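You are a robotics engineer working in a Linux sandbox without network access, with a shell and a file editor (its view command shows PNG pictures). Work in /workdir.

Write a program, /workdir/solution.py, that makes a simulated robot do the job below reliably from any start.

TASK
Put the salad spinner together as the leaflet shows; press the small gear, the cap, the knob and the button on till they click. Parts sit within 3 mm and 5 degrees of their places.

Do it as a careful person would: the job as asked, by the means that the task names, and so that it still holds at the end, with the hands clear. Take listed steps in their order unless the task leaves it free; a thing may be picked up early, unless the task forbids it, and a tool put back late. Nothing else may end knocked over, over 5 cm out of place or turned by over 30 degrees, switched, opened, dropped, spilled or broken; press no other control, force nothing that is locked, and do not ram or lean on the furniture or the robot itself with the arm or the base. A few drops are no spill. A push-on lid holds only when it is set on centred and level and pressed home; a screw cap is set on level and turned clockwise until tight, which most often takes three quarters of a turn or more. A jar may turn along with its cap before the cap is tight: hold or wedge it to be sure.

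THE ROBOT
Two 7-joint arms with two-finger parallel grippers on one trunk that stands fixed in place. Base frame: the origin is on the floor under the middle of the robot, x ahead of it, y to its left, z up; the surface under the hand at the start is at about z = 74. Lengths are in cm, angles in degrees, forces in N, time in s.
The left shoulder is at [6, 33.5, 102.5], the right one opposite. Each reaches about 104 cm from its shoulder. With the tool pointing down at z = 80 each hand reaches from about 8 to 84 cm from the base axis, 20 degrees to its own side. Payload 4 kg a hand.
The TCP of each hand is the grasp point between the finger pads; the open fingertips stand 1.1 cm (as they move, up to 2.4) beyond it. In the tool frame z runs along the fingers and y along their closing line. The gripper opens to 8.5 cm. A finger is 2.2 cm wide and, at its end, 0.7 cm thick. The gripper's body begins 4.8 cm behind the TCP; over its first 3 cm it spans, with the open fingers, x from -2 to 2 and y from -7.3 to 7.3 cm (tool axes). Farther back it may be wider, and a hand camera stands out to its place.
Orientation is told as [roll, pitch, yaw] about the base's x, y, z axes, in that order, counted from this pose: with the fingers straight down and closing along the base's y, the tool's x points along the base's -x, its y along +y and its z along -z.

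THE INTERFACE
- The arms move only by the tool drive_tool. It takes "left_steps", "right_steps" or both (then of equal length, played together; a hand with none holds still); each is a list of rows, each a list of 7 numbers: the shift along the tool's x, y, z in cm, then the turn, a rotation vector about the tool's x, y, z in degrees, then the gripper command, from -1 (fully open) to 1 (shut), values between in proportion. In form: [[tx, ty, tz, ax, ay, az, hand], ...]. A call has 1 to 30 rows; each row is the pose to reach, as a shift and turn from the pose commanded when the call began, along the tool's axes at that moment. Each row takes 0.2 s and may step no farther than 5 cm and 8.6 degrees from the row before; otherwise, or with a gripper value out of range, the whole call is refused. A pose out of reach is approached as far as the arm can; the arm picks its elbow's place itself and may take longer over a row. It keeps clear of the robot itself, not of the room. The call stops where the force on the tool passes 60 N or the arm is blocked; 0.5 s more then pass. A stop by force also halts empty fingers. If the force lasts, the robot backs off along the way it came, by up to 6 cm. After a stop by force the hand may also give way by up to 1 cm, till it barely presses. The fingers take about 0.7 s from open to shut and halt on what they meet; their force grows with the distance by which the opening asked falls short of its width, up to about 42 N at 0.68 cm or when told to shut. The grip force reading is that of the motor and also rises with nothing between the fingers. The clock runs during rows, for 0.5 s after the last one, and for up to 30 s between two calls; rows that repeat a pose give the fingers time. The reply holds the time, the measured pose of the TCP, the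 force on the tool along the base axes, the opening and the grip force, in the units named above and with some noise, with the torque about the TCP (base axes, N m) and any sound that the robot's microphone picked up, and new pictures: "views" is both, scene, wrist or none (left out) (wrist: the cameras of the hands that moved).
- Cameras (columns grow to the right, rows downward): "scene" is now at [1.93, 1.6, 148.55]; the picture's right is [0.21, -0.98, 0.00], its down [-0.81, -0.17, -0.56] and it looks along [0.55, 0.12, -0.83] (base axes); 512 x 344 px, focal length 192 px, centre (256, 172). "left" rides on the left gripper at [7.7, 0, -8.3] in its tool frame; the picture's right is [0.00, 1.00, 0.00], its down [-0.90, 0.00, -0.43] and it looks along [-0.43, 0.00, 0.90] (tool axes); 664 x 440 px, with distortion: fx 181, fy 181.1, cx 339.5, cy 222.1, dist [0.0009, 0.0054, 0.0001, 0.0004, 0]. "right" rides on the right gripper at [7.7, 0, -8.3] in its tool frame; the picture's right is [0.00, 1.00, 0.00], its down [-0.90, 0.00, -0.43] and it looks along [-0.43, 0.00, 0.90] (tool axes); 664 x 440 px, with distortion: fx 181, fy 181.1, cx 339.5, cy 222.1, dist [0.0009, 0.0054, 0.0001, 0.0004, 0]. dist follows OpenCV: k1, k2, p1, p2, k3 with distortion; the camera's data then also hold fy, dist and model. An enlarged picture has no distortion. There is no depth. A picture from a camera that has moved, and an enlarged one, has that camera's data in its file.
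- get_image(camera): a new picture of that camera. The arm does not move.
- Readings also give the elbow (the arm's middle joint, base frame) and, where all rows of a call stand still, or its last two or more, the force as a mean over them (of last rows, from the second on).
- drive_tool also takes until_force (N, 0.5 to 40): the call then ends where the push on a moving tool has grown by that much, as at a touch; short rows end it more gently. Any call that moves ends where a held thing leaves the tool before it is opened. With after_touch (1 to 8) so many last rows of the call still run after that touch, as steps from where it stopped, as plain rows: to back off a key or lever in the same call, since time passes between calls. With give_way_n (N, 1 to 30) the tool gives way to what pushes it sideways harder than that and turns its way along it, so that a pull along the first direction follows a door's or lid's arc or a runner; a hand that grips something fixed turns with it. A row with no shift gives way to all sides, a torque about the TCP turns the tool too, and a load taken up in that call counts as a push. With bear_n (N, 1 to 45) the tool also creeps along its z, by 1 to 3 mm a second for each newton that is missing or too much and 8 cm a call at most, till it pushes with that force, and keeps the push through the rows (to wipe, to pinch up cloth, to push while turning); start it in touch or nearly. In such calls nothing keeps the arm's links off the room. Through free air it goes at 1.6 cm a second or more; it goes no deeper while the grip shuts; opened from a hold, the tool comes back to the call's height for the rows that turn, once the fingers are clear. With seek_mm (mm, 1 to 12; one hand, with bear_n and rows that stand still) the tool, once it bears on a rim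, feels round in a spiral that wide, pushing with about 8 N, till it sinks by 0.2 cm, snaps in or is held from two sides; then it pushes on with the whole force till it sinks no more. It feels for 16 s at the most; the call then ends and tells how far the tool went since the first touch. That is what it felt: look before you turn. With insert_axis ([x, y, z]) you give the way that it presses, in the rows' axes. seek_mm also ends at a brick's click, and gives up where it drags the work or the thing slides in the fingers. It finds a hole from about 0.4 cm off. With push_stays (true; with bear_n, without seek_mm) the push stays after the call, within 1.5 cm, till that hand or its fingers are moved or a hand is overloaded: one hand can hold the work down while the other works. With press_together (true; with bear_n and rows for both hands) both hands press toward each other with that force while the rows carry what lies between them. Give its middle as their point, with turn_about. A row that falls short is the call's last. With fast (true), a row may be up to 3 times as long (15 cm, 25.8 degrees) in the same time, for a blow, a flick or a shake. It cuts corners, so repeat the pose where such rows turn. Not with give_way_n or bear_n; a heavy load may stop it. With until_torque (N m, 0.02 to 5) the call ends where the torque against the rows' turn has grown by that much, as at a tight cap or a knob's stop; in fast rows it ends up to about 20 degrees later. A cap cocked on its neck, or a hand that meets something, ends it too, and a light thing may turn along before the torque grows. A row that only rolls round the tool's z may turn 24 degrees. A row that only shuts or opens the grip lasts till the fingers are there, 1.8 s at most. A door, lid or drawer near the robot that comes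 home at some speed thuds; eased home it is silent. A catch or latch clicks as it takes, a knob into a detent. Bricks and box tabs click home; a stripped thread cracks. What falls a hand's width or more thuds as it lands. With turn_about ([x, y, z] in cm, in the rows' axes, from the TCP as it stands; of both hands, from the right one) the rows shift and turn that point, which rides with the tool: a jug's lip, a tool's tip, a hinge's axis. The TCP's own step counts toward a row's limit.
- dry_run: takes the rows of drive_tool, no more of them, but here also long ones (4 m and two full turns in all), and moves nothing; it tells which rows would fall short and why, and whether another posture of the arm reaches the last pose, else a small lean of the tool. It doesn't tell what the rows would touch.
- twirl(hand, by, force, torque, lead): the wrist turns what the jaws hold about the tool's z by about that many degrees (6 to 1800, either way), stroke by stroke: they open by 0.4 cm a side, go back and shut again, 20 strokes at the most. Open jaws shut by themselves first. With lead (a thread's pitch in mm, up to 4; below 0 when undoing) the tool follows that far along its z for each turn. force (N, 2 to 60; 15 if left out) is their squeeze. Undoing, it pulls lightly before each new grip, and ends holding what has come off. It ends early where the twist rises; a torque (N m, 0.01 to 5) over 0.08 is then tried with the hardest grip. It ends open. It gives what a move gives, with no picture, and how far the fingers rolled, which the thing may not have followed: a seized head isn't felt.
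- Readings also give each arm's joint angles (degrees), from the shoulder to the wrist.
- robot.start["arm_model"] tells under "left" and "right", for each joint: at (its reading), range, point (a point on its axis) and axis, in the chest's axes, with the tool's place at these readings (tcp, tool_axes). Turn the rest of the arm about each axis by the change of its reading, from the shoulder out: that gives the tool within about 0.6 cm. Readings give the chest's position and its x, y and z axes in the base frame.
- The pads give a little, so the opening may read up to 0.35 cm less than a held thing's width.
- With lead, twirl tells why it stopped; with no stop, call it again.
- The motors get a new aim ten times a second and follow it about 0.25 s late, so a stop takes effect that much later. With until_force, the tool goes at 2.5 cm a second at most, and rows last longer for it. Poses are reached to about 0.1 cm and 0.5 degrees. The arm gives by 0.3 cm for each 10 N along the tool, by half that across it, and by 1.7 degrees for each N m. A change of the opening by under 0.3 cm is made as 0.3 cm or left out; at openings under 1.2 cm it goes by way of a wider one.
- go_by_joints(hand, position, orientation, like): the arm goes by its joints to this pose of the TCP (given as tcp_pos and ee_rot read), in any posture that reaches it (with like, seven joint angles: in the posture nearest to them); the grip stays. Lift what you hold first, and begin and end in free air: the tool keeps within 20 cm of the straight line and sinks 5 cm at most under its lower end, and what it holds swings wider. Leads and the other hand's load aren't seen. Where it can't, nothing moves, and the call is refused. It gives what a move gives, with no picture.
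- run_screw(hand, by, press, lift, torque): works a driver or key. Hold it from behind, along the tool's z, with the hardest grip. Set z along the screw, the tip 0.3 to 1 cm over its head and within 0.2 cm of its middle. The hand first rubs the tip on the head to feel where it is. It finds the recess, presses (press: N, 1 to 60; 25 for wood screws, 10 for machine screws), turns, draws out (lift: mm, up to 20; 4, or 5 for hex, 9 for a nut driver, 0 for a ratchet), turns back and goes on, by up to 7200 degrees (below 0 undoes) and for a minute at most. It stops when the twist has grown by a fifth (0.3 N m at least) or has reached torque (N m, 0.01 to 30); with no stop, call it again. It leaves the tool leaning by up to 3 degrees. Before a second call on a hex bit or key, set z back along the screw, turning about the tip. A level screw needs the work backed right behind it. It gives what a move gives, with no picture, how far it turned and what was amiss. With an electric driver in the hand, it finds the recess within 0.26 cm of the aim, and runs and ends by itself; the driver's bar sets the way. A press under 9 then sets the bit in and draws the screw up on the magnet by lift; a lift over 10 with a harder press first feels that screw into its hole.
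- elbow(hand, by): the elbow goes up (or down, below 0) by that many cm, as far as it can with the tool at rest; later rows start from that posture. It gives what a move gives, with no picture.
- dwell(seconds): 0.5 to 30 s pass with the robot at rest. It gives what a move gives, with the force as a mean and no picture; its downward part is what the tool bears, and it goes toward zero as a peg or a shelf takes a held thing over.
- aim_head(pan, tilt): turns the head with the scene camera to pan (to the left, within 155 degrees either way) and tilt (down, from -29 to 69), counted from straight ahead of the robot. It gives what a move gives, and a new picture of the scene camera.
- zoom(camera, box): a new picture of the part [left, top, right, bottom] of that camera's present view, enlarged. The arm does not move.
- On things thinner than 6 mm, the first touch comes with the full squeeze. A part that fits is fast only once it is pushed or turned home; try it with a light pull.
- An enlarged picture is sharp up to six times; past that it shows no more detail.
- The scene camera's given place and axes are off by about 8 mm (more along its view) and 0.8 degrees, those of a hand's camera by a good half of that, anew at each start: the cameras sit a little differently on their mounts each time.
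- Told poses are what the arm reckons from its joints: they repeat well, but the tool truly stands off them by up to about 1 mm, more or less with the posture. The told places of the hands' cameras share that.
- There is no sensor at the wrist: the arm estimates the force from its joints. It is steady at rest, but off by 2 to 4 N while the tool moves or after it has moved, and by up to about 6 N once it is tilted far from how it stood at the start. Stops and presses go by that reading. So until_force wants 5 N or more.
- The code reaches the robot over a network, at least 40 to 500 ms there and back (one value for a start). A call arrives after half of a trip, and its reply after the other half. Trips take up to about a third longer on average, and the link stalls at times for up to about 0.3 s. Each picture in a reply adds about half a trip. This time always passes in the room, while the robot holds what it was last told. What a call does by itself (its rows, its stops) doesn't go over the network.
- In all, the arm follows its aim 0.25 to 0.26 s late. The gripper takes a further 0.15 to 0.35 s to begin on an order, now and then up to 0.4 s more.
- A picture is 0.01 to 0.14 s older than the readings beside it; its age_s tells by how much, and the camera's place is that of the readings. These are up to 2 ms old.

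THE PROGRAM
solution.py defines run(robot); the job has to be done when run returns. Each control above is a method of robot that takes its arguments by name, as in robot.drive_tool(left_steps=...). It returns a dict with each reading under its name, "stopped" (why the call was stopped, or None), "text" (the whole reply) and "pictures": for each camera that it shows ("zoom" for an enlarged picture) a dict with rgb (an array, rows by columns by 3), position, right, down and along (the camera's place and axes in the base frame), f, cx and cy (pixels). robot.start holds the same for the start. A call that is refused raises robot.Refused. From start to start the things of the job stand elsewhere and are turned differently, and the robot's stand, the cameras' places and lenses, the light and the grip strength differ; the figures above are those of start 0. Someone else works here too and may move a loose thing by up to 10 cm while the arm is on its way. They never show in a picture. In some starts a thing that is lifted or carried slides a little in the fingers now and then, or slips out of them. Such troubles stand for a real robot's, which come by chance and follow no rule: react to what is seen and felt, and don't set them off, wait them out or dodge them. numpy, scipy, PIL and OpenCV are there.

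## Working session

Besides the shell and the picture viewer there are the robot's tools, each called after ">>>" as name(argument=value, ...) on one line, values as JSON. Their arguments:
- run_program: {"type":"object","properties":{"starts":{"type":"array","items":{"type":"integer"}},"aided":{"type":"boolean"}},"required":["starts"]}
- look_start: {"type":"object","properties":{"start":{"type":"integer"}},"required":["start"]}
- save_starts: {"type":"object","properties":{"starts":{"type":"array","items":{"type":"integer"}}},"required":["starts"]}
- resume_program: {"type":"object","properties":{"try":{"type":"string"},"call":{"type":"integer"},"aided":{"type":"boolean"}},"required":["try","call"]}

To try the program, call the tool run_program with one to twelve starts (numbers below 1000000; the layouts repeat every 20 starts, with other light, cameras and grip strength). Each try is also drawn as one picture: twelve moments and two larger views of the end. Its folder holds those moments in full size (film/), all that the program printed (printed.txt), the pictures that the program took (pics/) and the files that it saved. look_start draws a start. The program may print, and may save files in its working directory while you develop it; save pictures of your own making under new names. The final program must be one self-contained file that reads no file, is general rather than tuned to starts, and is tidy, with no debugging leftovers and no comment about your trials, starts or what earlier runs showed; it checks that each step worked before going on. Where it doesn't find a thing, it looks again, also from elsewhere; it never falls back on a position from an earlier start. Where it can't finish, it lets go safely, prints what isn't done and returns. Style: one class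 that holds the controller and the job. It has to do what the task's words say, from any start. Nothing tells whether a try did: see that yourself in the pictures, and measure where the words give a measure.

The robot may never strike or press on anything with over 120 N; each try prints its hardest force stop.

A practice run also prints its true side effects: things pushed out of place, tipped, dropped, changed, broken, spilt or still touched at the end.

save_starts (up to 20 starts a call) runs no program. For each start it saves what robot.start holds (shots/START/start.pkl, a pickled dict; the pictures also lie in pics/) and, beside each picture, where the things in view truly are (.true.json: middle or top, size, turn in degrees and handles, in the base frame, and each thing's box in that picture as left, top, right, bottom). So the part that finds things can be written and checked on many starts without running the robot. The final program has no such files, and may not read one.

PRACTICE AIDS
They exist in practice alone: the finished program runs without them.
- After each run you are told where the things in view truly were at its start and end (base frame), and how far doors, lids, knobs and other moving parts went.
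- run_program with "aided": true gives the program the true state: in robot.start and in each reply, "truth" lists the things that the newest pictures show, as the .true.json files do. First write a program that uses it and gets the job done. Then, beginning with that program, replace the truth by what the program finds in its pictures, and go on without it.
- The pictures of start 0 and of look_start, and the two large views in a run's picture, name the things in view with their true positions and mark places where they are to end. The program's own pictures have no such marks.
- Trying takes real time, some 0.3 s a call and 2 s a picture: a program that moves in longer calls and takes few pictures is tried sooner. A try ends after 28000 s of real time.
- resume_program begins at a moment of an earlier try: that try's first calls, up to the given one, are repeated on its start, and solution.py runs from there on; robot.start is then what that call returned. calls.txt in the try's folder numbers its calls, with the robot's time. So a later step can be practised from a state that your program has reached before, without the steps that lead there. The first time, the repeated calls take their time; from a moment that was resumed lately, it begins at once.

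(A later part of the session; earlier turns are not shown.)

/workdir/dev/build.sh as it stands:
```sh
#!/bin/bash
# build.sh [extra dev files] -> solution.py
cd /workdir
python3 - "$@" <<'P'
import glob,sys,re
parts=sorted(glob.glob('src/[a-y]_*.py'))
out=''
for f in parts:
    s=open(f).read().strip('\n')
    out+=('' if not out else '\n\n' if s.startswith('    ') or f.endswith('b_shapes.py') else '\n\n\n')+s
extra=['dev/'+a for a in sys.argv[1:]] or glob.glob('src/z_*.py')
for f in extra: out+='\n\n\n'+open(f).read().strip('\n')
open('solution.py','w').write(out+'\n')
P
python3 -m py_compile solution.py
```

>>> run_program(starts=[708,701,711,719], aided=true)

```text
start 708: the program ran to its end; ended at 1246 s after 578 calls; force stops 0; side effects: none; picture: runs/036_start708/film.png
truly, at the start (base frame, cm): spinner bowl middle [60.0, 1.2, 79.3], turned -102.0 degrees; spinner basket middle [36.5, 18.4, 79.7], turned 111.0 degrees; basket cover middle [56.6, 24.3, 74.7], turned -93.0 degrees; spinner lid middle [60.6, -22.9, 75.9], turned -88.0 degrees; large gear middle [42.4, -34.1, 75.8], turned 150.0 degrees; small gear middle [37.2, -11.3, 75.1], turned 136.0 degrees; gear cap middle [40.7, -18.1, 75.4], turned 29.0 degrees; crank knob middle [33.6, -15.0, 75.7], turned -21.0 degrees; brake button middle [38.4, -23.0, 75.8], turned -63.0 degrees; prep board middle [39.6, -26.5, 74.3], turned -90.0 degrees
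truly, at the end (base frame, cm): spinner bowl middle [60.2, 1.2, 79.3], turned -102.0 degrees; spinner basket middle [60.2, 1.1, 80.7], turned 65.0 degrees; basket cover middle [60.3, 1.1, 83.8], turned -155.0 degrees; spinner lid middle [60.2, 1.1, 85.8], turned 93.0 degrees; large gear middle [59.9, 6.1, 86.1], turned 32.0 degrees; small gear middle [60.2, 1.1, 86.0], turned -95.0 degrees; gear cap middle [59.9, 6.1, 87.6], turned 22.0 degrees; crank knob middle [62.2, 7.5, 87.5], turned -101.0 degrees; brake button middle [60.5, -4.4, 86.1], turned -63.0 degrees; checked tea towel middle [71.7, 53.5, 76.4], its own corners [[75.3, 48.5, 74.1], [59.6, 55.3, 74.1], [64.2, 46.8, 74.1], [90.3, 60.0, 74.1]], 17% lying open; prep board middle [39.6, -26.5, 74.3], turned -90.0 degrees
Trying again: the lid does not sit well in the fingers
Trying again: the lid does not sit well in the fingers
Trying again: a move was stopped: stopped in row 18 (right hand): the held thing left the tool; the commanded pose is now the measured one
The salad spinner is assembled.

start 701: the program ran to its end; ended at 986 s after 499 calls; force stops 0; side effects: none; picture: runs/036_start701/film.png
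truly, at the start (base frame, cm): spinner bowl middle [56.0, 18.5, 79.3], turned -3.0 degrees; spinner basket middle [45.7, 41.3, 79.7], turned 79.0 degrees; basket cover middle [65.0, 38.5, 74.7], turned -90.0 degrees; spinner lid middle [64.0, -9.0, 75.9], turned -90.0 degrees; large gear middle [46.4, -23.1, 75.8], turned -34.0 degrees; small gear middle [50.0, 1.7, 75.4], turned -106.0 degrees; gear cap middle [46.1, -9.1, 75.4], turned 156.0 degrees; crank knob middle [50.0, -4.7, 75.7], turned -177.0 degrees; brake button middle [40.9, -11.7, 75.8], turned 163.0 degrees; prep board middle [43.8, -11.5, 74.3], turned -92.0 degrees
truly, at the end (base frame, cm): spinner bowl middle [56.0, 18.4, 79.3], turned -3.0 degrees; spinner basket middle [56.1, 18.4, 80.7], turned 17.0 degrees; basket cover middle [56.1, 18.5, 83.8], turned -151.0 degrees; spinner lid middle [56.0, 18.4, 85.8], turned -122.0 degrees; large gear middle [53.4, 14.1, 86.1], turned 178.0 degrees; small gear middle [56.1, 18.4, 86.0], turned -105.0 degrees; gear cap middle [53.4, 14.2, 87.6], turned 103.0 degrees; crank knob middle [50.8, 14.2, 87.5], turned -139.0 degrees; brake button middle [58.9, 23.1, 86.1], turned 168.0 degrees; checked tea towel middle [76.7, 68.5, 76.4], its own corners [[80.3, 63.5, 74.1], [64.6, 70.3, 74.1], [69.2, 61.8, 74.1], [95.3, 75.0, 74.1]], 17% lying open
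Trying again: the knob is no longer where it was
The salad spinner is assembled.

start 711: the program ran to its end; ended at 1104 s after 530 calls; force stops 0; side effects: none; picture: runs/036_start711/film.png
truly, at the start (base frame, cm): spinner bowl middle [53.6, -1.5, 79.3], turned -175.0 degrees; spinner basket middle [33.2, 8.7, 79.7], turned -170.0 degrees; basket cover middle [55.0, 20.1, 74.7], turned -93.0 degrees; spinner lid middle [56.8, -37.7, 75.9], turned -179.0 degrees; large gear middle [40.1, -42.0, 75.8], turned 67.0 degrees; small gear middle [40.8, -20.3, 75.7], turned 36.0 degrees; gear cap middle [29.7, -25.0, 75.4], turned -120.0 degrees; crank knob middle [27.9, -34.1, 75.4], turned 133.0 degrees; brake button middle [26.8, -30.6, 75.0], turned -87.0 degrees; prep board middle [35.5, -31.2, 74.3], turned -88.0 degrees; spinner leaflet middle [76.9, 2.6, 87.3], turned -91.0 degrees
truly, at the end (base frame, cm): spinner bowl middle [53.7, -1.4, 79.3], turned -176.0 degrees; spinner basket middle [53.8, -1.4, 80.7], turned 153.0 degrees; basket cover middle [53.9, -1.4, 83.8], turned -160.0 degrees; spinner lid middle [53.8, -1.4, 85.8], turned -177.0 degrees; large gear middle [48.9, -1.7, 86.1], turned 124.0 degrees; small gear middle [53.8, -1.4, 86.0], turned 85.0 degrees; gear cap middle [48.8, -1.7, 87.6], turned -69.0 degrees; crank knob middle [47.4, 0.5, 87.5], turned -16.0 degrees; brake button middle [59.3, -1.0, 86.1], turned -174.0 degrees; checked tea towel middle [66.7, 48.5, 76.4], its own corners [[70.4, 43.5, 74.1], [54.6, 50.3, 74.1], [59.2, 41.8, 74.1], [85.3, 55.0, 74.1]], 17% lying open; prep board middle [35.5, -31.2, 74.3], turned -88.0 degrees
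The salad spinner is assembled.

start 719: the program ran to its end; ended at 1609 s after 736 calls; force stops 0; side effects: none; picture: runs/036_start719/film.png
truly, at the start (base frame, cm): spinner bowl middle [43.2, 4.8, 79.3], turned 12.0 degrees; spinner basket middle [30.8, 34.3, 79.7], turned 18.0 degrees; basket cover middle [50.4, 29.9, 74.7], turned -90.0 degrees; spinner lid middle [58.6, -28.7, 75.9], turned -66.0 degrees; large gear middle [31.1, -27.7, 75.8], turned 90.0 degrees; small gear middle [22.4, -28.1, 75.4], turned 61.0 degrees; gear cap middle [33.6, -12.6, 75.4], turned -27.0 degrees; crank knob middle [31.2, -17.5, 75.7], turned -62.0 degrees; brake button middle [36.1, -16.8, 75.8], turned -20.0 degrees; prep board middle [29.8, -22.9, 74.3], turned -91.0 degrees; spinner leaflet middle [72.5, 7.1, 87.3], turned -86.0 degrees
truly, at the end (base frame, cm): spinner bowl middle [43.3, 4.8, 79.3], turned 12.0 degrees; spinner basket middle [43.3, 4.8, 80.7], turned -64.0 degrees; basket cover middle [43.2, 4.8, 83.8], turned -158.0 degrees; spinner lid middle [43.2, 4.8, 85.8], turned 78.0 degrees; large gear middle [44.3, 9.8, 86.1], turned 19.0 degrees; small gear middle [43.3, 4.8, 86.0], turned 13.0 degrees; gear cap middle [44.3, 9.7, 87.6], turned -149.0 degrees; crank knob middle [46.8, 10.6, 87.5], turned -4.0 degrees; brake button middle [42.1, -0.5, 86.1], turned 37.0 degrees; checked tea towel middle [61.7, 58.5, 76.4], its own corners [[65.3, 53.5, 74.1], [49.6, 60.3, 74.1], [54.2, 51.8, 74.1], [80.3, 65.0, 74.1]], 17% lying open
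Trying again: a move was stopped: stopped in row 7 (right hand): the held thing left the tool; the commanded pose is now the measured one
Trying again: a move was stopped: stopped in row 18 (right hand): the held thing left the tool; the commanded pose is now the measured one
Trying again: there is no way to take the small gear
Trying again: a move was stopped: stopped in row 24 (right hand): the held thing left the tool; the commanded pose is now the measured one
Trying again: the fingers did not close on the small gear as they should
Trying again: the cap does not sit well in the fingers
Trying again: a move was stopped: stopped in row 23 (right hand): the held thing left the tool; the commanded pose is now the measured one
The salad spinner is assembled.
```

```bash
cd /workdir; for r in runs/036_*; do echo $r; grep -h "crank" $r/trace.txt | grep -E "ANGLE|crank set|MISHAP|INJECT" | sed -E 's/\[[^]]*\]//g' | cut -c1-110; done; grep -n -B8 -A4 "knob is no longer" runs/036_start701/trace.txt | cut -c1-170
```

```text
runs/036_start701
443 l INJECT crank 5.1
454 l   crank knob  t0.2 y111 sup 0.73 79/103 err  T0 ANGLE -8.7 true -2.0
459 l crank set False true err now -2.0
459 l MISHAP RuntimeError: the knob is no longer where it was @  
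473 l   crank knob  t0.1 y111 sup 0.84 88/101 err  T0 ANGLE -3.8 true -2.0
486 l crank set False true err now 0.0
497 l   crank knob  t0.1 y-0 sup 0.83 95/112 err  T0 ANGLE 0.9 true 0.0
497 l crank set True true err now 0.0
runs/036_start708
546 l INJECT crank -4.8
556 l   crank knob  t0.6 y7 sup 0.66 57/83 err  T0 ANGLE 5.1 true 0.0
566 l crank set False true err now -1.0
576 l   crank knob  t1.2 y6 sup 0.75 65/86 err  T0 ANGLE -0.6 true -1.0
576 l crank set True true err now -1.0
runs/036_start711
474 r INJECT crank 5.7
484 r   crank knob  t0.3 y159 sup 0.81 104/121 err  T0 ANGLE -4.2 true 1.0
498 r crank set False true err now 4.0
508 r   crank knob  t0.2 y159 sup 0.83 79/95 err  T0 ANGLE 4.3 true 4.0
519 r crank set False true err now 1.0
528 r   crank knob  t0.3 y0 sup 0.77 91/111 err  T0 ANGLE 0.1 true 1.0
528 r crank set True true err now 1.0
runs/036_start719
704 r INJECT crank 5.2
714 r   crank knob  t0.4 y-98 sup 0.77 65/81 err  T0 ANGLE -4.0 true 0.0
724 r crank set False true err now 1.0
734 r   crank knob  t0.1 y-98 sup 0.81 85/103 err  T0 ANGLE 2.1 true 1.0
734 r crank set True true err now 1.0
166-443 l press button 7 11 14* 16 -1
167-443 l INJECT crank 5.1
168-443 l STEP large gear t 887.6 crank
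169-448 l fit_large lid [56.04 18.39 83.79] t0.1 y-122 sup 0.76 720/899 err [ 0.03 -0.   -0.06] T0 
170-454 l   crank cap [53.38 14.17 86.72] t0.2 y-52 sup 0.83 89/106 err [-0.02 -0.03 -0.13] T0 
171-454 l   crank knob [50.72 14.41 85.71] t0.2 y111 sup 0.73 79/103 err [ 0.01 -0.09 -0.09] T0 ANGLE -8.7 true -2.0
172-459 l here knob [50.86 14.37 85.99] t0.6 y-6 sup 0.34 31/92 err [ 0.17 -0.14  0.19] T0 d [ 0.02 -0.38 -0.13] w 3.67
173-459 l crank set False true err now -2.0
174:459 l MISHAP RuntimeError: the knob is no longer where it was @ ['set_crank', 'set_crank', 'set_crank', 'pinch'] [4.6, 34.0, -29.4, 88.4, 17.9, 62.4, -23.0]
175-461 l STEP large gear t 922.7 crank
176-467 l fit_large lid [56.04 18.39 83.8 ] t0.0 y-122 sup 0.73 690/891 err [ 0.04 -0.01 -0.05] T0 
177-473 l   crank cap [53.38 14.16 86.73] t0.1 y-52 sup 0.83 96/112 err [-0.02 -0.04 -0.12] T0 
178-473 l   crank knob [50.72 14.4  85.71] t0.1 y111 sup 0.84 88/101 err [ 0.02 -0.09 -0.09] T0 ANGLE -3.8 true -2.0
```

View /workdir/runs/036_start708/film.png

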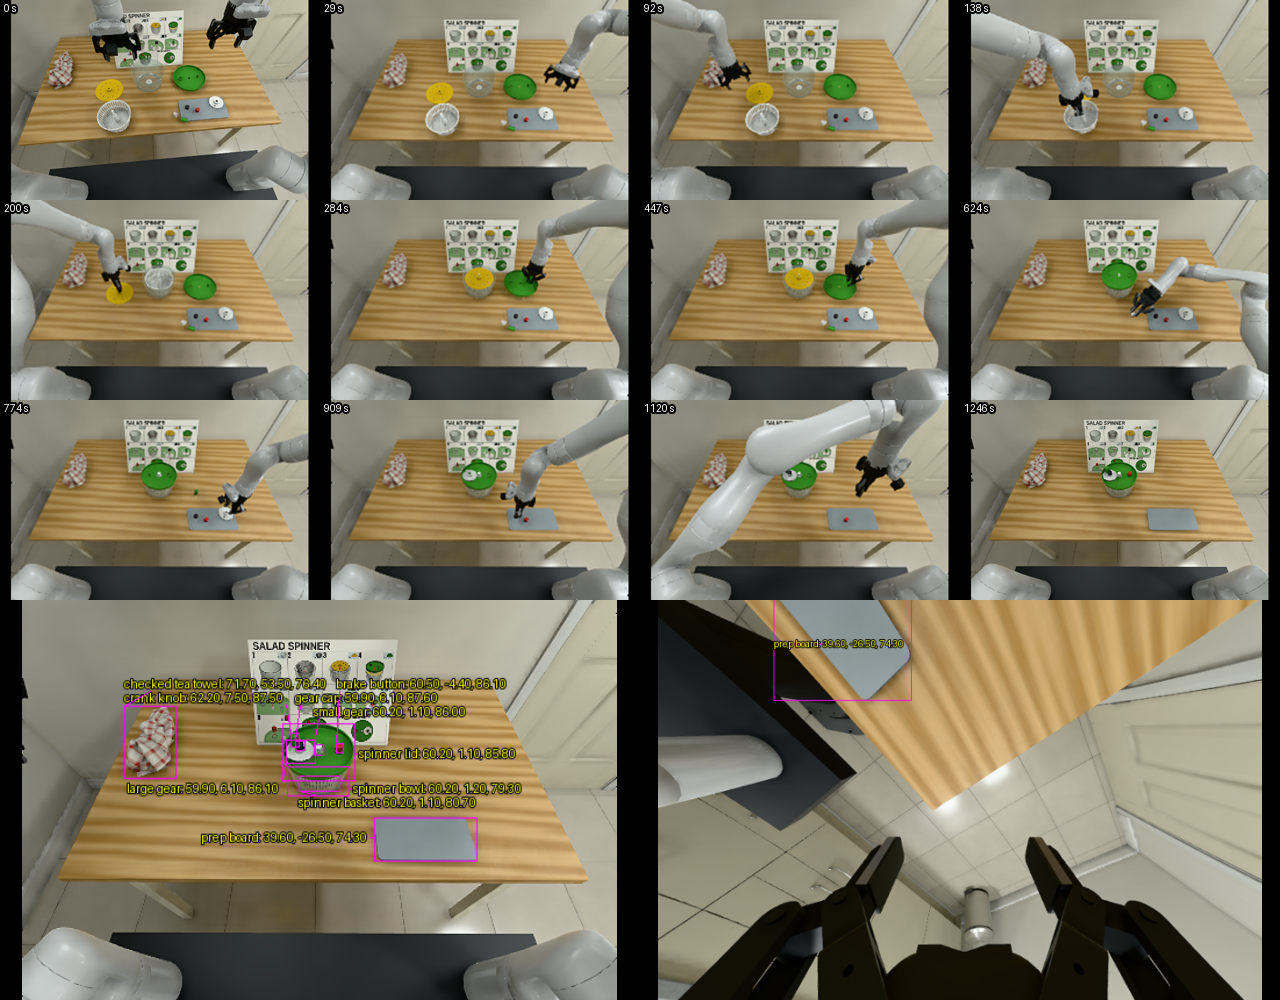

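```bash
cd /workdir; dev/build.sh; wc -l solution.py; awk 'length>110{print FILENAME": "FNR": "length}' solution.py; python3 -m pyflakes solution.py 2>&1 | head; python3 - <<'P'
import ast,re,collections
src=open('solution.py').read()
t=ast.parse(src)
names=collections.Counter(re.findall(r'[A-Za-z_][A-Za-z_0-9]*',src))
for n in ast.walk(t):
    if isinstance(n,(ast.FunctionDef,ast.ClassDef)) and names[n.name]<2: print('unused def',n.name)
    if isinstance(n,ast.Assign):
        for tg in n.targets:
            for x in ast.walk(tg):
                if isinstance(x,ast.Name) and names[x.id]<2: print('unused',x.id)
                if isinstance(x,ast.Attribute) and names[x.attr]<2: print('unused attr',x.attr)
    if isinstance(n,ast.FunctionDef):
        body=ast.get_source_segment(src,n)
        for a in n.args.args:
            if len(re.findall(r'\b'+a.arg+r'\b',body))<2 and a.arg!='self': print('unused arg',n.name,a.arg)
print([n.name for n in t.body if isinstance(n,ast.ClassDef)])
P
grep -n -i -E "open\(|pickle|truth|debug|start [0-9]|trial run|TODO" solution.py | head; grep -n "print(" solution.py; sed -n 36,46p solution.py; tail -8 solution.py
```

```text
1937 solution.py
python3.13: No module named pyflakes
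unused def __init__
['SpinnerJob']
1789:                print("While freeing the hand:", trouble)
1928:                print("Trying again:", trouble)
1933:        print("Not done: " + missing if missing else "The salad spinner is assembled.")
MAP_BORDER = 110
MAP_SCALE = 4
MAP_GRID = np.dstack(np.meshgrid(np.arange(10, 110, 1 / MAP_SCALE), np.arange(-70, 75, 1 / MAP_SCALE)))

# ---------------------------------------------------------------------------------------- parts
BLANK, ROUND, SHARP = range(3)


def lathe(*profile, at=0.0, clear=False):
    """A solid of revolution about the vertical through (at, 0).

                self.recover()
        self.recover()
        missing = ", ".join(self.missing())
        print("Not done: " + missing if missing else "The salad spinner is assembled.")


def run(robot):
    SpinnerJob(robot).run()
```

```bash
cd /workdir; cp solution.py dev/solution_v2.py; md5sum solution.py
```

```text
820498892e1f89b7ceebafecb180980d  solution.py
```

>>> run_program(starts=[140020,273941,358162,419783,566304,642825,707146,815467,993288,61909])

```text
start 140020: the program ran to its end; ended at 1049 s after 541 calls; force stops 0; side effects: none; picture: runs/037_start140020/film.png
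truly, at the start (base frame, cm): spinner bowl middle [56.9, 6.9, 79.3], turned -91.0 degrees; spinner basket middle [45.2, 40.2, 79.7], turned 58.0 degrees; basket cover middle [65.5, 30.0, 74.7], turned 0.0 degrees; spinner lid middle [64.3, -14.0, 75.9], turned -90.0 degrees; large gear middle [46.5, -28.5, 75.8], turned -119.0 degrees; small gear middle [45.3, -6.9, 75.7], turned 121.0 degrees; gear cap middle [39.1, -8.4, 75.1], turned -161.0 degrees; crank knob middle [42.9, -14.3, 75.7], turned -33.0 degrees; brake button middle [37.3, -29.6, 75.1], turned 107.0 degrees; prep board middle [45.4, -18.3, 74.3], turned -95.0 degrees
truly, at the end (base frame, cm): spinner bowl middle [57.0, 7.0, 79.3], turned -91.0 degrees; spinner basket middle [57.1, 7.0, 80.7], turned -15.0 degrees; basket cover middle [57.1, 6.9, 83.8], turned -57.0 degrees; spinner lid middle [57.0, 7.0, 85.8], turned 98.0 degrees; large gear middle [56.3, 12.0, 86.1], turned 39.0 degrees; small gear middle [57.1, 7.0, 86.0], turned 159.0 degrees; gear cap middle [56.3, 11.9, 87.6], turned -69.0 degrees; crank knob middle [58.3, 13.6, 87.5], turned 65.0 degrees; brake button middle [57.8, 1.5, 86.1], turned 165.0 degrees; checked tea towel middle [76.7, 63.5, 76.4], its own corners [[80.4, 58.4, 74.1], [64.6, 65.2, 74.1], [69.3, 56.8, 74.1], [95.3, 69.9, 74.1]], 17% lying open
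Trying again: a move was stopped: stopped in row 6 (right hand): the held thing left the tool; the commanded pose is now the measured one
Trying again: a move was stopped: stopped in row 4 (right hand): the held thing left the tool; the commanded pose is now the measured one
The salad spinner is assembled.

start 273941: the program ran to its end; ended at 892 s after 472 calls; force stops 0; side effects: none; picture: runs/037_start273941/film.png
truly, at the start (base frame, cm): spinner bowl middle [56.0, 18.5, 79.3], turned -3.0 degrees; spinner basket middle [45.7, 41.3, 79.7], turned 79.0 degrees; basket cover middle [65.0, 38.5, 74.7], turned -90.0 degrees; spinner lid middle [64.0, -9.0, 75.9], turned -90.0 degrees; large gear middle [46.4, -23.1, 75.8], turned -34.0 degrees; small gear middle [50.0, 1.7, 75.4], turned -106.0 degrees; gear cap middle [46.1, -9.1, 75.4], turned 156.0 degrees; crank knob middle [50.0, -4.7, 75.7], turned -177.0 degrees; brake button middle [40.9, -11.7, 75.8], turned 163.0 degrees; prep board middle [43.8, -11.5, 74.3], turned -92.0 degrees
truly, at the end (base frame, cm): spinner bowl middle [56.0, 18.4, 79.3], turned -3.0 degrees; spinner basket middle [56.1, 18.4, 80.7], turned 18.0 degrees; basket cover middle [56.1, 18.3, 83.8], turned -151.0 degrees; spinner lid middle [56.0, 18.3, 85.8], turned -106.0 degrees; large gear middle [54.7, 13.4, 86.1], turned -166.0 degrees; small gear middle [56.1, 18.4, 86.0], turned -107.0 degrees; gear cap middle [54.7, 13.5, 87.6], turned 103.0 degrees; crank knob middle [52.1, 12.8, 87.5], turned 98.0 degrees; brake button middle [57.5, 23.6, 86.1], turned 167.0 degrees; checked tea towel middle [76.7, 68.5, 76.4], its own corners [[80.3, 63.5, 74.1], [64.6, 70.3, 74.1], [69.2, 61.8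, 74.1], [95.3, 75.0, 74.1]], 17% lying open
The salad spinner is assembled.

start 358162: the program ran to its end; ended at 919 s after 443 calls; force stops 0; side effects: none; picture: runs/037_start358162/film.png
truly, at the start (base frame, cm): spinner bowl middle [55.3, 12.8, 79.3], turned -98.0 degrees; spinner basket middle [40.2, 35.7, 79.7], turned -74.0 degrees; basket cover middle [60.5, 39.6, 74.7], turned -180.0 degrees; spinner lid middle [65.7, -17.4, 75.9], turned -94.0 degrees; large gear middle [39.8, -23.4, 75.8], turned 147.0 degrees; small gear middle [40.2, -8.0, 75.7], turned 50.0 degrees; gear cap middle [33.5, -15.2, 75.2], turned -155.0 degrees; crank knob middle [50.9, -2.2, 75.0], turned -146.0 degrees; brake button middle [42.5, -13.8, 75.8], turned -98.0 degrees; prep board middle [40.6, -17.9, 74.3], turned -87.0 degrees
truly, at the end (base frame, cm): spinner bowl middle [55.4, 12.8, 79.3], turned -98.0 degrees; spinner basket middle [55.3, 12.8, 80.7], turned -144.0 degrees; basket cover middle [55.3, 12.8, 83.8], turned 112.0 degrees; spinner lid middle [55.4, 12.7, 85.8], turned -47.0 degrees; large gear middle [58.8, 9.0, 86.1], turned -107.0 degrees; small gear middle [55.3, 12.8, 86.0], turned 41.0 degrees; gear cap middle [58.8, 9.0, 87.6], turned -96.0 degrees; crank knob middle [58.0, 6.4, 87.5], turned -147.0 degrees; brake button middle [51.6, 16.7, 86.1], turned -103.0 degrees; checked tea towel middle [71.7, 63.5, 76.4], its own corners [[75.4, 58.4, 74.1], [59.6, 65.2, 74.1], [64.3, 56.8, 74.1], [90.3, 69.9, 74.1]], 17% lying open
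Trying again: the large gear is no longer where it was
The salad spinner is assembled.

start 419783: the program ran to its end; ended at 894 s after 464 calls; force stops 0; side effects: none; picture: runs/037_start419783/film.png
truly, at the start (base frame, cm): spinner bowl middle [57.7, -5.3, 79.3], turned -86.0 degrees; spinner basket middle [44.0, 20.3, 79.7], turned 36.0 degrees; basket cover middle [65.7, 17.6, 74.7], turned -91.0 degrees; spinner lid middle [62.7, -29.9, 75.9], turned -92.0 degrees; large gear middle [43.9, -37.8, 75.8], turned -84.0 degrees; small gear middle [37.4, -30.0, 75.7], turned 108.0 degrees; gear cap middle [37.1, -40.9, 75.1], turned -140.0 degrees; crank knob middle [48.6, -26.6, 75.7], turned -2.0 degrees; brake button middle [42.8, -28.0, 75.8], turned -107.0 degrees; prep board middle [43.1, -30.8, 74.3], turned -84.0 degrees
truly, at the end (base frame, cm): spinner bowl middle [57.8, -5.3, 79.3], turned -86.0 degrees; spinner basket middle [57.8, -5.3, 80.7], turned -20.0 degrees; basket cover middle [57.7, -5.4, 83.8], turned -159.0 degrees; spinner lid middle [57.8, -5.2, 85.8], turned 59.0 degrees; large gear middle [60.3, -0.9, 86.1], turned -1.0 degrees; small gear middle [57.8, -5.3, 86.0], turned 166.0 degrees; gear cap middle [60.3, -0.9, 87.6], turned 2.0 degrees; crank knob middle [62.9, -1.0, 87.5], turned 50.0 degrees; brake button middle [54.9, -9.9, 86.1], turned -86.0 degrees; prep board middle [43.1, -30.8, 74.3], turned -84.0 degrees; checked tea towel middle [76.7, 48.5, 76.4], its own corners [[80.4, 43.5, 74.1], [64.6, 50.3, 74.1], [69.2, 41.8, 74.1], [95.3, 55.0, 74.1]], 17% lying open
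Trying again: a move was stopped: stopped in row 14 (right hand): the held thing left the tool; the commanded pose is now the measured one
The salad spinner is assembled.

start 566304: the program ran to its end; ended at 933 s after 481 calls; force stops 0; side effects: none; picture: runs/037_start566304/film.png
truly, at the start (base frame, cm): spinner bowl middle [63.8, -0.5, 79.3], turned -78.0 degrees; spinner basket middle [46.1, 31.1, 79.7], turned 15.0 degrees; basket cover middle [66.6, 22.0, 74.7], turned -89.0 degrees; spinner lid middle [73.6, -34.2, 75.9], turned -85.0 degrees; large gear middle [47.0, -37.9, 75.8], turned 94.0 degrees; small gear middle [51.8, -20.4, 75.4], turned -112.0 degrees; gear cap middle [34.9, -39.1, 74.7], turned 73.0 degrees; crank knob middle [34.4, -24.6, 75.0], turned 146.0 degrees; brake button middle [39.0, -32.0, 75.8], turned 35.0 degrees; prep board middle [44.5, -26.5, 74.3], turned -90.0 degrees
truly, at the end (base frame, cm): spinner bowl middle [63.9, -0.5, 79.3], turned -78.0 degrees; spinner basket middle [63.9, -0.5, 80.7], turned -46.0 degrees; basket cover middle [63.9, -0.6, 83.8], turned -149.0 degrees; spinner lid middle [63.9, -0.4, 85.8], turned 110.0 degrees; large gear middle [62.2, 4.3, 86.1], turned 50.0 degrees; small gear middle [63.9, -0.5, 86.0], turned 9.0 degrees; gear cap middle [62.2, 4.3, 87.6], turned -51.0 degrees; crank knob middle [63.9, 6.4, 87.5], turned 39.0 degrees; brake button middle [65.8, -5.6, 86.1], turned 88.0 degrees; checked tea towel middle [76.7, 53.5, 76.4], its own corners [[80.3, 48.5, 74.1], [64.6, 55.3, 74.1], [69.2, 46.8, 74.1], [95.3, 60.0, 74.1]], 17% lying open; prep board middle [44.5, -26.5, 74.3], turned -90.0 degrees
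The salad spinner is assembled.

start 642825: the program ran to its end; ended at 1138 s after 539 calls; force stops 0; side effects: none; picture: runs/037_start642825/film.png
truly, at the start (base frame, cm): spinner bowl middle [54.0, -3.9, 79.3], turned -104.0 degrees; spinner basket middle [38.7, 19.2, 79.7], turned -89.0 degrees; basket cover middle [59.8, 19.8, 74.7], turned -89.0 degrees; spinner lid middle [68.5, -38.6, 75.9], turned -107.0 degrees; large gear middle [41.5, -43.5, 75.8], turned -147.0 degrees; small gear middle [46.9, -18.5, 75.4], turned -108.0 degrees; gear cap middle [40.1, -18.4, 75.2], turned -146.0 degrees; crank knob middle [32.9, -21.7, 75.0], turned 180.0 degrees; brake button middle [46.4, -29.6, 75.8], turned -165.0 degrees; prep board middle [40.9, -31.6, 74.3], turned -88.0 degrees; spinner leaflet middle [82.0, -0.4, 87.3], turned -87.0 degrees
truly, at the end (base frame, cm): spinner bowl middle [54.1, -3.9, 79.3], turned -104.0 degrees; spinner basket middle [54.2, -3.9, 80.7], turned -142.0 degrees; basket cover middle [54.1, -3.9, 83.8], turned -157.0 degrees; spinner lid middle [54.2, -3.9, 85.8], turned 62.0 degrees; large gear middle [56.6, 0.6, 86.1], turned 3.0 degrees; small gear middle [54.2, -3.9, 86.0], turned 38.0 degrees; gear cap middle [56.5, 0.5, 87.6], turned -80.0 degrees; crank knob middle [59.2, 0.7, 87.5], turned 1.0 degrees; brake button middle [51.6, -8.7, 86.1], turned -106.0 degrees; prep board middle [40.9, -31.6, 74.3], turned -88.0 degrees; checked tea towel middle [71.7, 48.5, 76.4], its own corners [[75.4, 43.4, 74.1], [59.6, 50.2, 74.1], [64.3, 41.8, 74.1], [90.3, 54.9, 74.1]], 17% lying open
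Trying again: the small gear is no longer where it was
Trying again: the fingers met something beside the knob
The salad spinner is assembled.

start 707146: the program ran to its end; ended at 975 s after 445 calls; force stops 0; side effects: none; picture: runs/037_start707146/film.png
truly, at the start (base frame, cm): spinner bowl middle [63.6, 15.7, 79.3], turned 176.0 degrees; spinner basket middle [45.3, 37.3, 79.7], turned 9.0 degrees; basket cover middle [69.9, 43.5, 74.7], turned -87.0 degrees; spinner lid middle [64.7, -6.6, 75.9], turned -90.0 degrees; large gear middle [46.9, -17.3, 75.8], turned 142.0 degrees; small gear middle [37.2, -9.1, 75.4], turned 15.0 degrees; gear cap middle [51.5, 0.3, 75.1], turned 61.0 degrees; crank knob middle [36.7, -15.2, 75.0], turned -7.0 degrees; brake button middle [40.7, -3.2, 75.8], turned -81.0 degrees; prep board middle [44.5, -11.5, 74.3], turned -90.0 degrees
truly, at the end (base frame, cm): spinner bowl middle [63.8, 15.7, 79.3], turned 177.0 degrees; spinner basket middle [63.8, 15.6, 80.7], turned -52.0 degrees; basket cover middle [63.8, 15.6, 83.8], turned -148.0 degrees; spinner lid middle [63.8, 15.6, 85.8], turned -106.0 degrees; large gear middle [62.4, 10.8, 86.1], turned -167.0 degrees; small gear middle [63.8, 15.6, 86.0], turned 86.0 degrees; gear cap middle [62.4, 10.8, 87.6], turned 79.0 degrees; crank knob middle [59.8, 10.2, 87.5], turned -22.0 degrees; brake button middle [65.4, 20.9, 86.1], turned -92.0 degrees; checked tea towel middle [76.7, 68.5, 76.4], its own corners [[80.4, 63.4, 74.1], [64.6, 70.2, 74.1], [69.3, 61.8, 74.1], [95.3, 74.9, 74.1]], 17% lying open
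Trying again: the fingers met something beside the knob
The salad spinner is assembled.

start 815467: the program ran to its end; ended at 1014 s after 486 calls; force stops 0; side effects: none; picture: runs/037_start815467/film.png
truly, at the start (base frame, cm): spinner bowl middle [50.8, 10.3, 79.3], turned 175.0 degrees; spinner basket middle [28.4, 25.4, 79.7], turned -109.0 degrees; basket cover middle [51.8, 38.2, 74.7], turned -85.0 degrees; spinner lid middle [50.2, -13.6, 75.9], turned -94.0 degrees; large gear middle [33.6, -24.0, 75.8], turned -14.0 degrees; small gear middle [22.2, -7.9, 75.4], turned -34.0 degrees; gear cap middle [23.7, -24.7, 75.4], turned 104.0 degrees; crank knob middle [35.6, 1.3, 75.0], turned -110.0 degrees; brake button middle [26.1, -1.7, 75.0], turned 179.0 degrees; spinner leaflet middle [72.9, 3.7, 87.3], turned -91.0 degrees; prep board middle [29.5, -16.5, 74.3], turned -90.0 degrees
truly, at the end (base frame, cm): spinner bowl middle [50.9, 10.2, 79.3], turned 175.0 degrees; spinner basket middle [50.9, 10.1, 80.7], turned -135.0 degrees; basket cover middle [50.9, 10.0, 83.8], turned -157.0 degrees; spinner lid middle [50.9, 10.1, 85.8], turned -118.0 degrees; large gear middle [48.5, 5.7, 86.1], turned -177.0 degrees; small gear middle [50.9, 10.1, 86.0], turned 31.0 degrees; gear cap middle [48.5, 5.7, 87.6], turned 101.0 degrees; crank knob middle [45.9, 5.6, 87.5], turned 117.0 degrees; brake button middle [53.4, 15.0, 86.1], turned -15.0 degrees; checked tea towel middle [61.7, 63.5, 76.4], its own corners [[65.3, 58.5, 74.1], [49.6, 65.3, 74.1], [54.2, 56.8, 74.1], [80.3, 70.0, 74.1]], 17% lying open
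The salad spinner is assembled.

start 993288: the program ran to its end; ended at 997 s after 462 calls; force stops 0; side effects: none; picture: runs/037_start993288/film.png
truly, at the start (base frame, cm): spinner bowl middle [60.0, 1.2, 79.3], turned -102.0 degrees; spinner basket middle [36.5, 18.4, 79.7], turned 111.0 degrees; basket cover middle [56.6, 24.3, 74.7], turned -93.0 degrees; spinner lid middle [60.6, -22.9, 75.9], turned -88.0 degrees; large gear middle [42.4, -34.1, 75.8], turned 150.0 degrees; small gear middle [37.2, -11.3, 75.1], turned 136.0 degrees; gear cap middle [40.7, -18.1, 75.4], turned 29.0 degrees; crank knob middle [33.6, -15.0, 75.7], turned -21.0 degrees; brake button middle [38.4, -23.0, 75.8], turned -63.0 degrees; prep board middle [39.6, -26.5, 74.3], turned -90.0 degrees; spinner leaflet middle [82.5, 0.0, 87.3], turned -90.0 degrees
truly, at the end (base frame, cm): spinner bowl middle [60.1, 1.2, 79.3], turned -102.0 degrees; spinner basket middle [60.2, 1.3, 80.7], turned 64.0 degrees; basket cover middle [60.2, 1.3, 83.8], turned -155.0 degrees; spinner lid middle [60.1, 1.2, 85.8], turned 92.0 degrees; large gear middle [60.0, 6.2, 86.1], turned 31.0 degrees; small gear middle [60.2, 1.3, 86.0], turned 153.0 degrees; gear cap middle [59.9, 6.2, 87.6], turned 20.0 degrees; crank knob middle [62.2, 7.6, 87.5], turned -100.0 degrees; brake button middle [60.3, -4.3, 86.1], turned -83.0 degrees; checked tea towel middle [71.7, 53.5, 76.4], its own corners [[75.3, 48.5, 74.1], [59.6, 55.3, 74.1], [64.2, 46.8, 74.1], [90.3, 60.0, 74.1]], 17% lying open; prep board middle [39.6, -26.5, 74.3], turned -90.0 degrees
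The salad spinner is assembled.

start 61909: the program ran to its end; ended at 1017 s after 498 calls; force stops 0; side effects: none; picture: runs/037_start61909/film.png
truly, at the start (base frame, cm): spinner bowl middle [49.5, 12.7, 79.3], turned -88.0 degrees; spinner basket middle [34.8, 38.0, 79.7], turned 86.0 degrees; basket cover middle [52.9, 35.0, 74.7], turned -179.0 degrees; spinner lid middle [55.2, -15.1, 75.9], turned -85.0 degrees; large gear middle [34.4, -22.5, 75.8], turned -170.0 degrees; small gear middle [39.7, -3.0, 75.0], turned -89.0 degrees; gear cap middle [35.7, -15.3, 75.4], turned 171.0 degrees; crank knob middle [41.2, -12.0, 75.4], turned 63.0 degrees; brake button middle [30.8, -5.9, 75.8], turned -176.0 degrees; prep board middle [34.2, -18.1, 74.3], turned -87.0 degrees; spinner leaflet middle [77.6, 18.1, 87.3], turned -92.0 degrees
truly, at the end (base frame, cm): spinner bowl middle [49.5, 12.7, 79.3], turned -88.0 degrees; spinner basket middle [49.5, 12.7, 80.7], turned 15.0 degrees; basket cover middle [49.6, 12.7, 83.8], turned 110.0 degrees; spinner lid middle [49.5, 12.7, 85.8], turned 77.0 degrees; large gear middle [50.7, 17.5, 86.1], turned 18.0 degrees; small gear middle [49.5, 12.7, 86.0], turned -114.0 degrees; gear cap middle [50.6, 17.5, 87.6], turned 170.0 degrees; crank knob middle [53.2, 18.4, 87.5], turned -60.0 degrees; brake button middle [48.2, 7.3, 86.1], turned -163.0 degrees; checked tea towel middle [66.7, 63.5, 76.4], its own corners [[70.4, 58.4, 74.1], [54.6, 65.2, 74.1], [59.3, 56.8, 74.1], [85.3, 69.9, 74.1]], 17% lying open
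Trying again: the small gear is no longer where it was
Trying again: a move was stopped: stopped in row 13 (left hand): the held thing left the tool; the commanded pose is now the measured one
The salad spinner is assembled.
```

```bash
cd /workdir; ls runs/037_start140020; cat > dev/chk.py <<'P'
import sys,re,numpy as np
# reads "truly, at the end" lines from stdin
Z={'spinner basket':80.7,'basket cover':83.8,'spinner lid':85.8,'small gear':86.0,'large gear':86.1,'gear cap':87.6,'crank knob':87.5,'brake button':86.1}
for line in sys.stdin:
    if not line.strip(): continue
    tag,line=line.split(':',1)
    T={m[0].strip():(np.array(eval(m[1])),float(m[2])) for m in re.findall(r'([a-z ]+) middle (\[[^]]*\]), turned (-?[\d.]+)',line)}
    h=lambda a:np.array([np.cos(np.radians(a)),np.sin(np.radians(a))])
    b=T['spinner bowl'][0][:2]; l,ly=T['spinner lid']; l=l[:2]; g,gy=T['large gear']
    want={'spinner basket':b,'basket cover':b,'spinner lid':b,'small gear':b,'large gear':l+5*h(ly),'gear cap':l+5*h(ly),'crank knob':l+5*h(ly)+2.65*h(ly-60),'brake button':l-5.5*h(ly)}
    d={k:np.linalg.norm(T[k][0][:2]-v) for k,v in want.items() if k in T}
    print(tag,'missing',[k for k in want if k not in T],'worst xy %.2f'%max(d.values()),max(d,key=d.get),'worst z %.1f'%max(abs(T[k][0][2]-Z[k]) for k in d),'crank',(gy-ly+60+180)%360-180)
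P
python3 dev/chk.py <<'E'
140020: spinner bowl middle [57.0, 7.0, 79.3], turned -91.0 degrees; spinner basket middle [57.1, 7.0, 80.7], turned -15.0 degrees; basket cover middle [57.1, 6.9, 83.8], turned -57.0 degrees; spinner lid middle [57.0, 7.0, 85.8], turned 98.0 degrees; large gear middle [56.3, 12.0, 86.1], turned 39.0 degrees; small gear middle [57.1, 7.0, 86.0], turned 159.0 degrees; gear cap middle [56.3, 11.9, 87.6], turned -69.0 degrees; crank knob middle [58.3, 13.6, 87.5], turned 65.0 degrees; brake button middle [57.8, 1.5, 86.1], turned 165.0
273941: spinner bowl middle [56.0, 18.4, 79.3], turned -3.0 degrees; spinner basket middle [56.1, 18.4, 80.7], turned 18.0 degrees; basket cover middle [56.1, 18.3, 83.8], turned -151.0 degrees; spinner lid middle [56.0, 18.3, 85.8], turned -106.0 degrees; large gear middle [54.7, 13.4, 86.1], turned -166.0 degrees; small gear middle [56.1, 18.4, 86.0], turned -107.0 degrees; gear cap middle [54.7, 13.5, 87.6], turned 103.0 degrees; crank knob middle [52.1, 12.8, 87.5], turned 98.0 degrees; brake button middle [57.5, 23.6, 86.1], turned 167.0
358162: spinner bowl middle [55.4, 12.8, 79.3], turned -98.0 degrees; spinner basket middle [55.3, 12.8, 80.7], turned -144.0 degrees; basket cover middle [55.3, 12.8, 83.8], turned 112.0 degrees; spinner lid middle [55.4, 12.7, 85.8], turned -47.0 degrees; large gear middle [58.8, 9.0, 86.1], turned -107.0 degrees; small gear middle [55.3, 12.8, 86.0], turned 41.0 degrees; gear cap middle [58.8, 9.0, 87.6], turned -96.0 degrees; crank knob middle [58.0, 6.4, 87.5], turned -147.0 degrees; brake button middle [51.6, 16.7, 86.1], turned -103.0
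419783: spinner bowl middle [57.8, -5.3, 79.3], turned -86.0 degrees; spinner basket middle [57.8, -5.3, 80.7], turned -20.0 degrees; basket cover middle [57.7, -5.4, 83.8], turned -159.0 degrees; spinner lid middle [57.8, -5.2, 85.8], turned 59.0 degrees; large gear middle [60.3, -0.9, 86.1], turned -1.0 degrees; small gear middle [57.8, -5.3, 86.0], turned 166.0 degrees; gear cap middle [60.3, -0.9, 87.6], turned 2.0 degrees; crank knob middle [62.9, -1.0, 87.5], turned 50.0 degrees; brake button middle [54.9, -9.9, 86.1], turned -86.0
566304: spinner bowl middle [63.9, -0.5, 79.3], turned -78.0 degrees; spinner basket middle [63.9, -0.5, 80.7], turned -46.0 degrees; basket cover middle [63.9, -0.6, 83.8], turned -149.0 degrees; spinner lid middle [63.9, -0.4, 85.8], turned 110.0 degrees; large gear middle [62.2, 4.3, 86.1], turned 50.0 degrees; small gear middle [63.9, -0.5, 86.0], turned 9.0 degrees; gear cap middle [62.2, 4.3, 87.6], turned -51.0 degrees; crank knob middle [63.9, 6.4, 87.5], turned 39.0 degrees; brake button middle [65.8, -5.6, 86.1], turned 88.0
642825: spinner bowl middle [54.1, -3.9, 79.3], turned -104.0 degrees; spinner basket middle [54.2, -3.9, 80.7], turned -142.0 degrees; basket cover middle [54.1, -3.9, 83.8], turned -157.0 degrees; spinner lid middle [54.2, -3.9, 85.8], turned 62.0 degrees; large gear middle [56.6, 0.6, 86.1], turned 3.0 degrees; small gear middle [54.2, -3.9, 86.0], turned 38.0 degrees; gear cap middle [56.5, 0.5, 87.6], turned -80.0 degrees; crank knob middle [59.2, 0.7, 87.5], turned 1.0 degrees; brake button middle [51.6, -8.7, 86.1], turned -106.0
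707146: spinner bowl middle [63.8, 15.7, 79.3], turned 177.0 degrees; spinner basket middle [63.8, 15.6, 80.7], turned -52.0 degrees; basket cover middle [63.8, 15.6, 83.8], turned -148.0 degrees; spinner lid middle [63.8, 15.6, 85.8], turned -106.0 degrees; large gear middle [62.4, 10.8, 86.1], turned -167.0 degrees; small gear middle [63.8, 15.6, 86.0], turned 86.0 degrees; gear cap middle [62.4, 10.8, 87.6], turned 79.0 degrees; crank knob middle [59.8, 10.2, 87.5], turned -22.0 degrees; brake button middle [65.4, 20.9, 86.1], turned -92.0
815467: spinner bowl middle [50.9, 10.2, 79.3], turned 175.0 degrees; spinner basket middle [50.9, 10.1, 80.7], turned -135.0 degrees; basket cover middle [50.9, 10.0, 83.8], turned -157.0 degrees; spinner lid middle [50.9, 10.1, 85.8], turned -118.0 degrees; large gear middle [48.5, 5.7, 86.1], turned -177.0 degrees; small gear middle [50.9, 10.1, 86.0], turned 31.0 degrees; gear cap middle [48.5, 5.7, 87.6], turned 101.0 degrees; crank knob middle [45.9, 5.6, 87.5], turned 117.0 degrees; brake button middle [53.4, 15.0, 86.1], turned -15.0
993288: spinner bowl middle [60.1, 1.2, 79.3], turned -102.0 degrees; spinner basket middle [60.2, 1.3, 80.7], turned 64.0 degrees; basket cover middle [60.2, 1.3, 83.8], turned -155.0 degrees; spinner lid middle [60.1, 1.2, 85.8], turned 92.0 degrees; large gear middle [60.0, 6.2, 86.1], turned 31.0 degrees; small gear middle [60.2, 1.3, 86.0], turned 153.0 degrees; gear cap middle [59.9, 6.2, 87.6], turned 20.0 degrees; crank knob middle [62.2, 7.6, 87.5], turned -100.0 degrees; brake button middle [60.3, -4.3, 86.1], turned -83.0
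61909: spinner bowl middle [49.5, 12.7, 79.3], turned -88.0 degrees; spinner basket middle [49.5, 12.7, 80.7], turned 15.0 degrees; basket cover middle [49.6, 12.7, 83.8], turned 110.0 degrees; spinner lid middle [49.5, 12.7, 85.8], turned 77.0 degrees; large gear middle [50.7, 17.5, 86.1], turned 18.0 degrees; small gear middle [49.5, 12.7, 86.0], turned -114.0 degrees; gear cap middle [50.6, 17.5, 87.6], turned 170.0 degrees; crank knob middle [53.2, 18.4, 87.5], turned -60.0 degrees; brake button middle [48.2, 7.3, 86.1], turned -163.0
E
for r in runs/037_*; do echo $r snaps: $(grep -c -i -E "snap|click" $r/calls.txt) thuds: $(grep -c -i "thud" $r/calls.txt); done; head -5 runs/037_start140020/calls.txt | cut -c1-200
```

```text
calls.txt
film
film.png
pics
printed.txt
solution.py
140020 missing [] worst xy 0.14 basket cover worst z 0.0 crank 1.0
273941 missing [] worst xy 0.14 basket cover worst z 0.0 crank 0.0
358162 missing [] worst xy 0.11 crank knob worst z 0.0 crank 0.0
419783 missing [] worst xy 0.14 basket cover worst z 0.0 crank 0.0
566304 missing [] worst xy 0.10 basket cover worst z 0.0 crank 0.0
642825 missing [] worst xy 0.10 large gear worst z 0.0 crank 1.0
707146 missing [] worst xy 0.10 spinner basket worst z 0.0 crank -1.0
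815467 missing [] worst xy 0.20 basket cover worst z 0.0 crank 1.0
993288 missing [] worst xy 0.14 spinner basket worst z 0.0 crank -1.0
61909 missing [] worst xy 0.10 large gear worst z 0.0 crank 1.0
runs/037_start140020 snaps: 0 thuds: 0
runs/037_start273941 snaps: 0 thuds: 0
runs/037_start358162 snaps: 0 thuds: 0
runs/037_start419783 snaps: 0 thuds: 0
runs/037_start566304 snaps: 0 thuds: 0
runs/037_start61909 snaps: 0 thuds: 0
runs/037_start642825 snaps: 0 thuds: 0
runs/037_start707146 snaps: 0 thuds: 0
runs/037_start815467 snaps: 0 thuds: 0
runs/037_start993288 snaps: 0 thuds: 0
1 1.6 s drive_tool
2 6.0 s go_by_joints
3 7.8 s drive_tool
4 12.3 s go_by_joints
5 13.6 s aim_head
```

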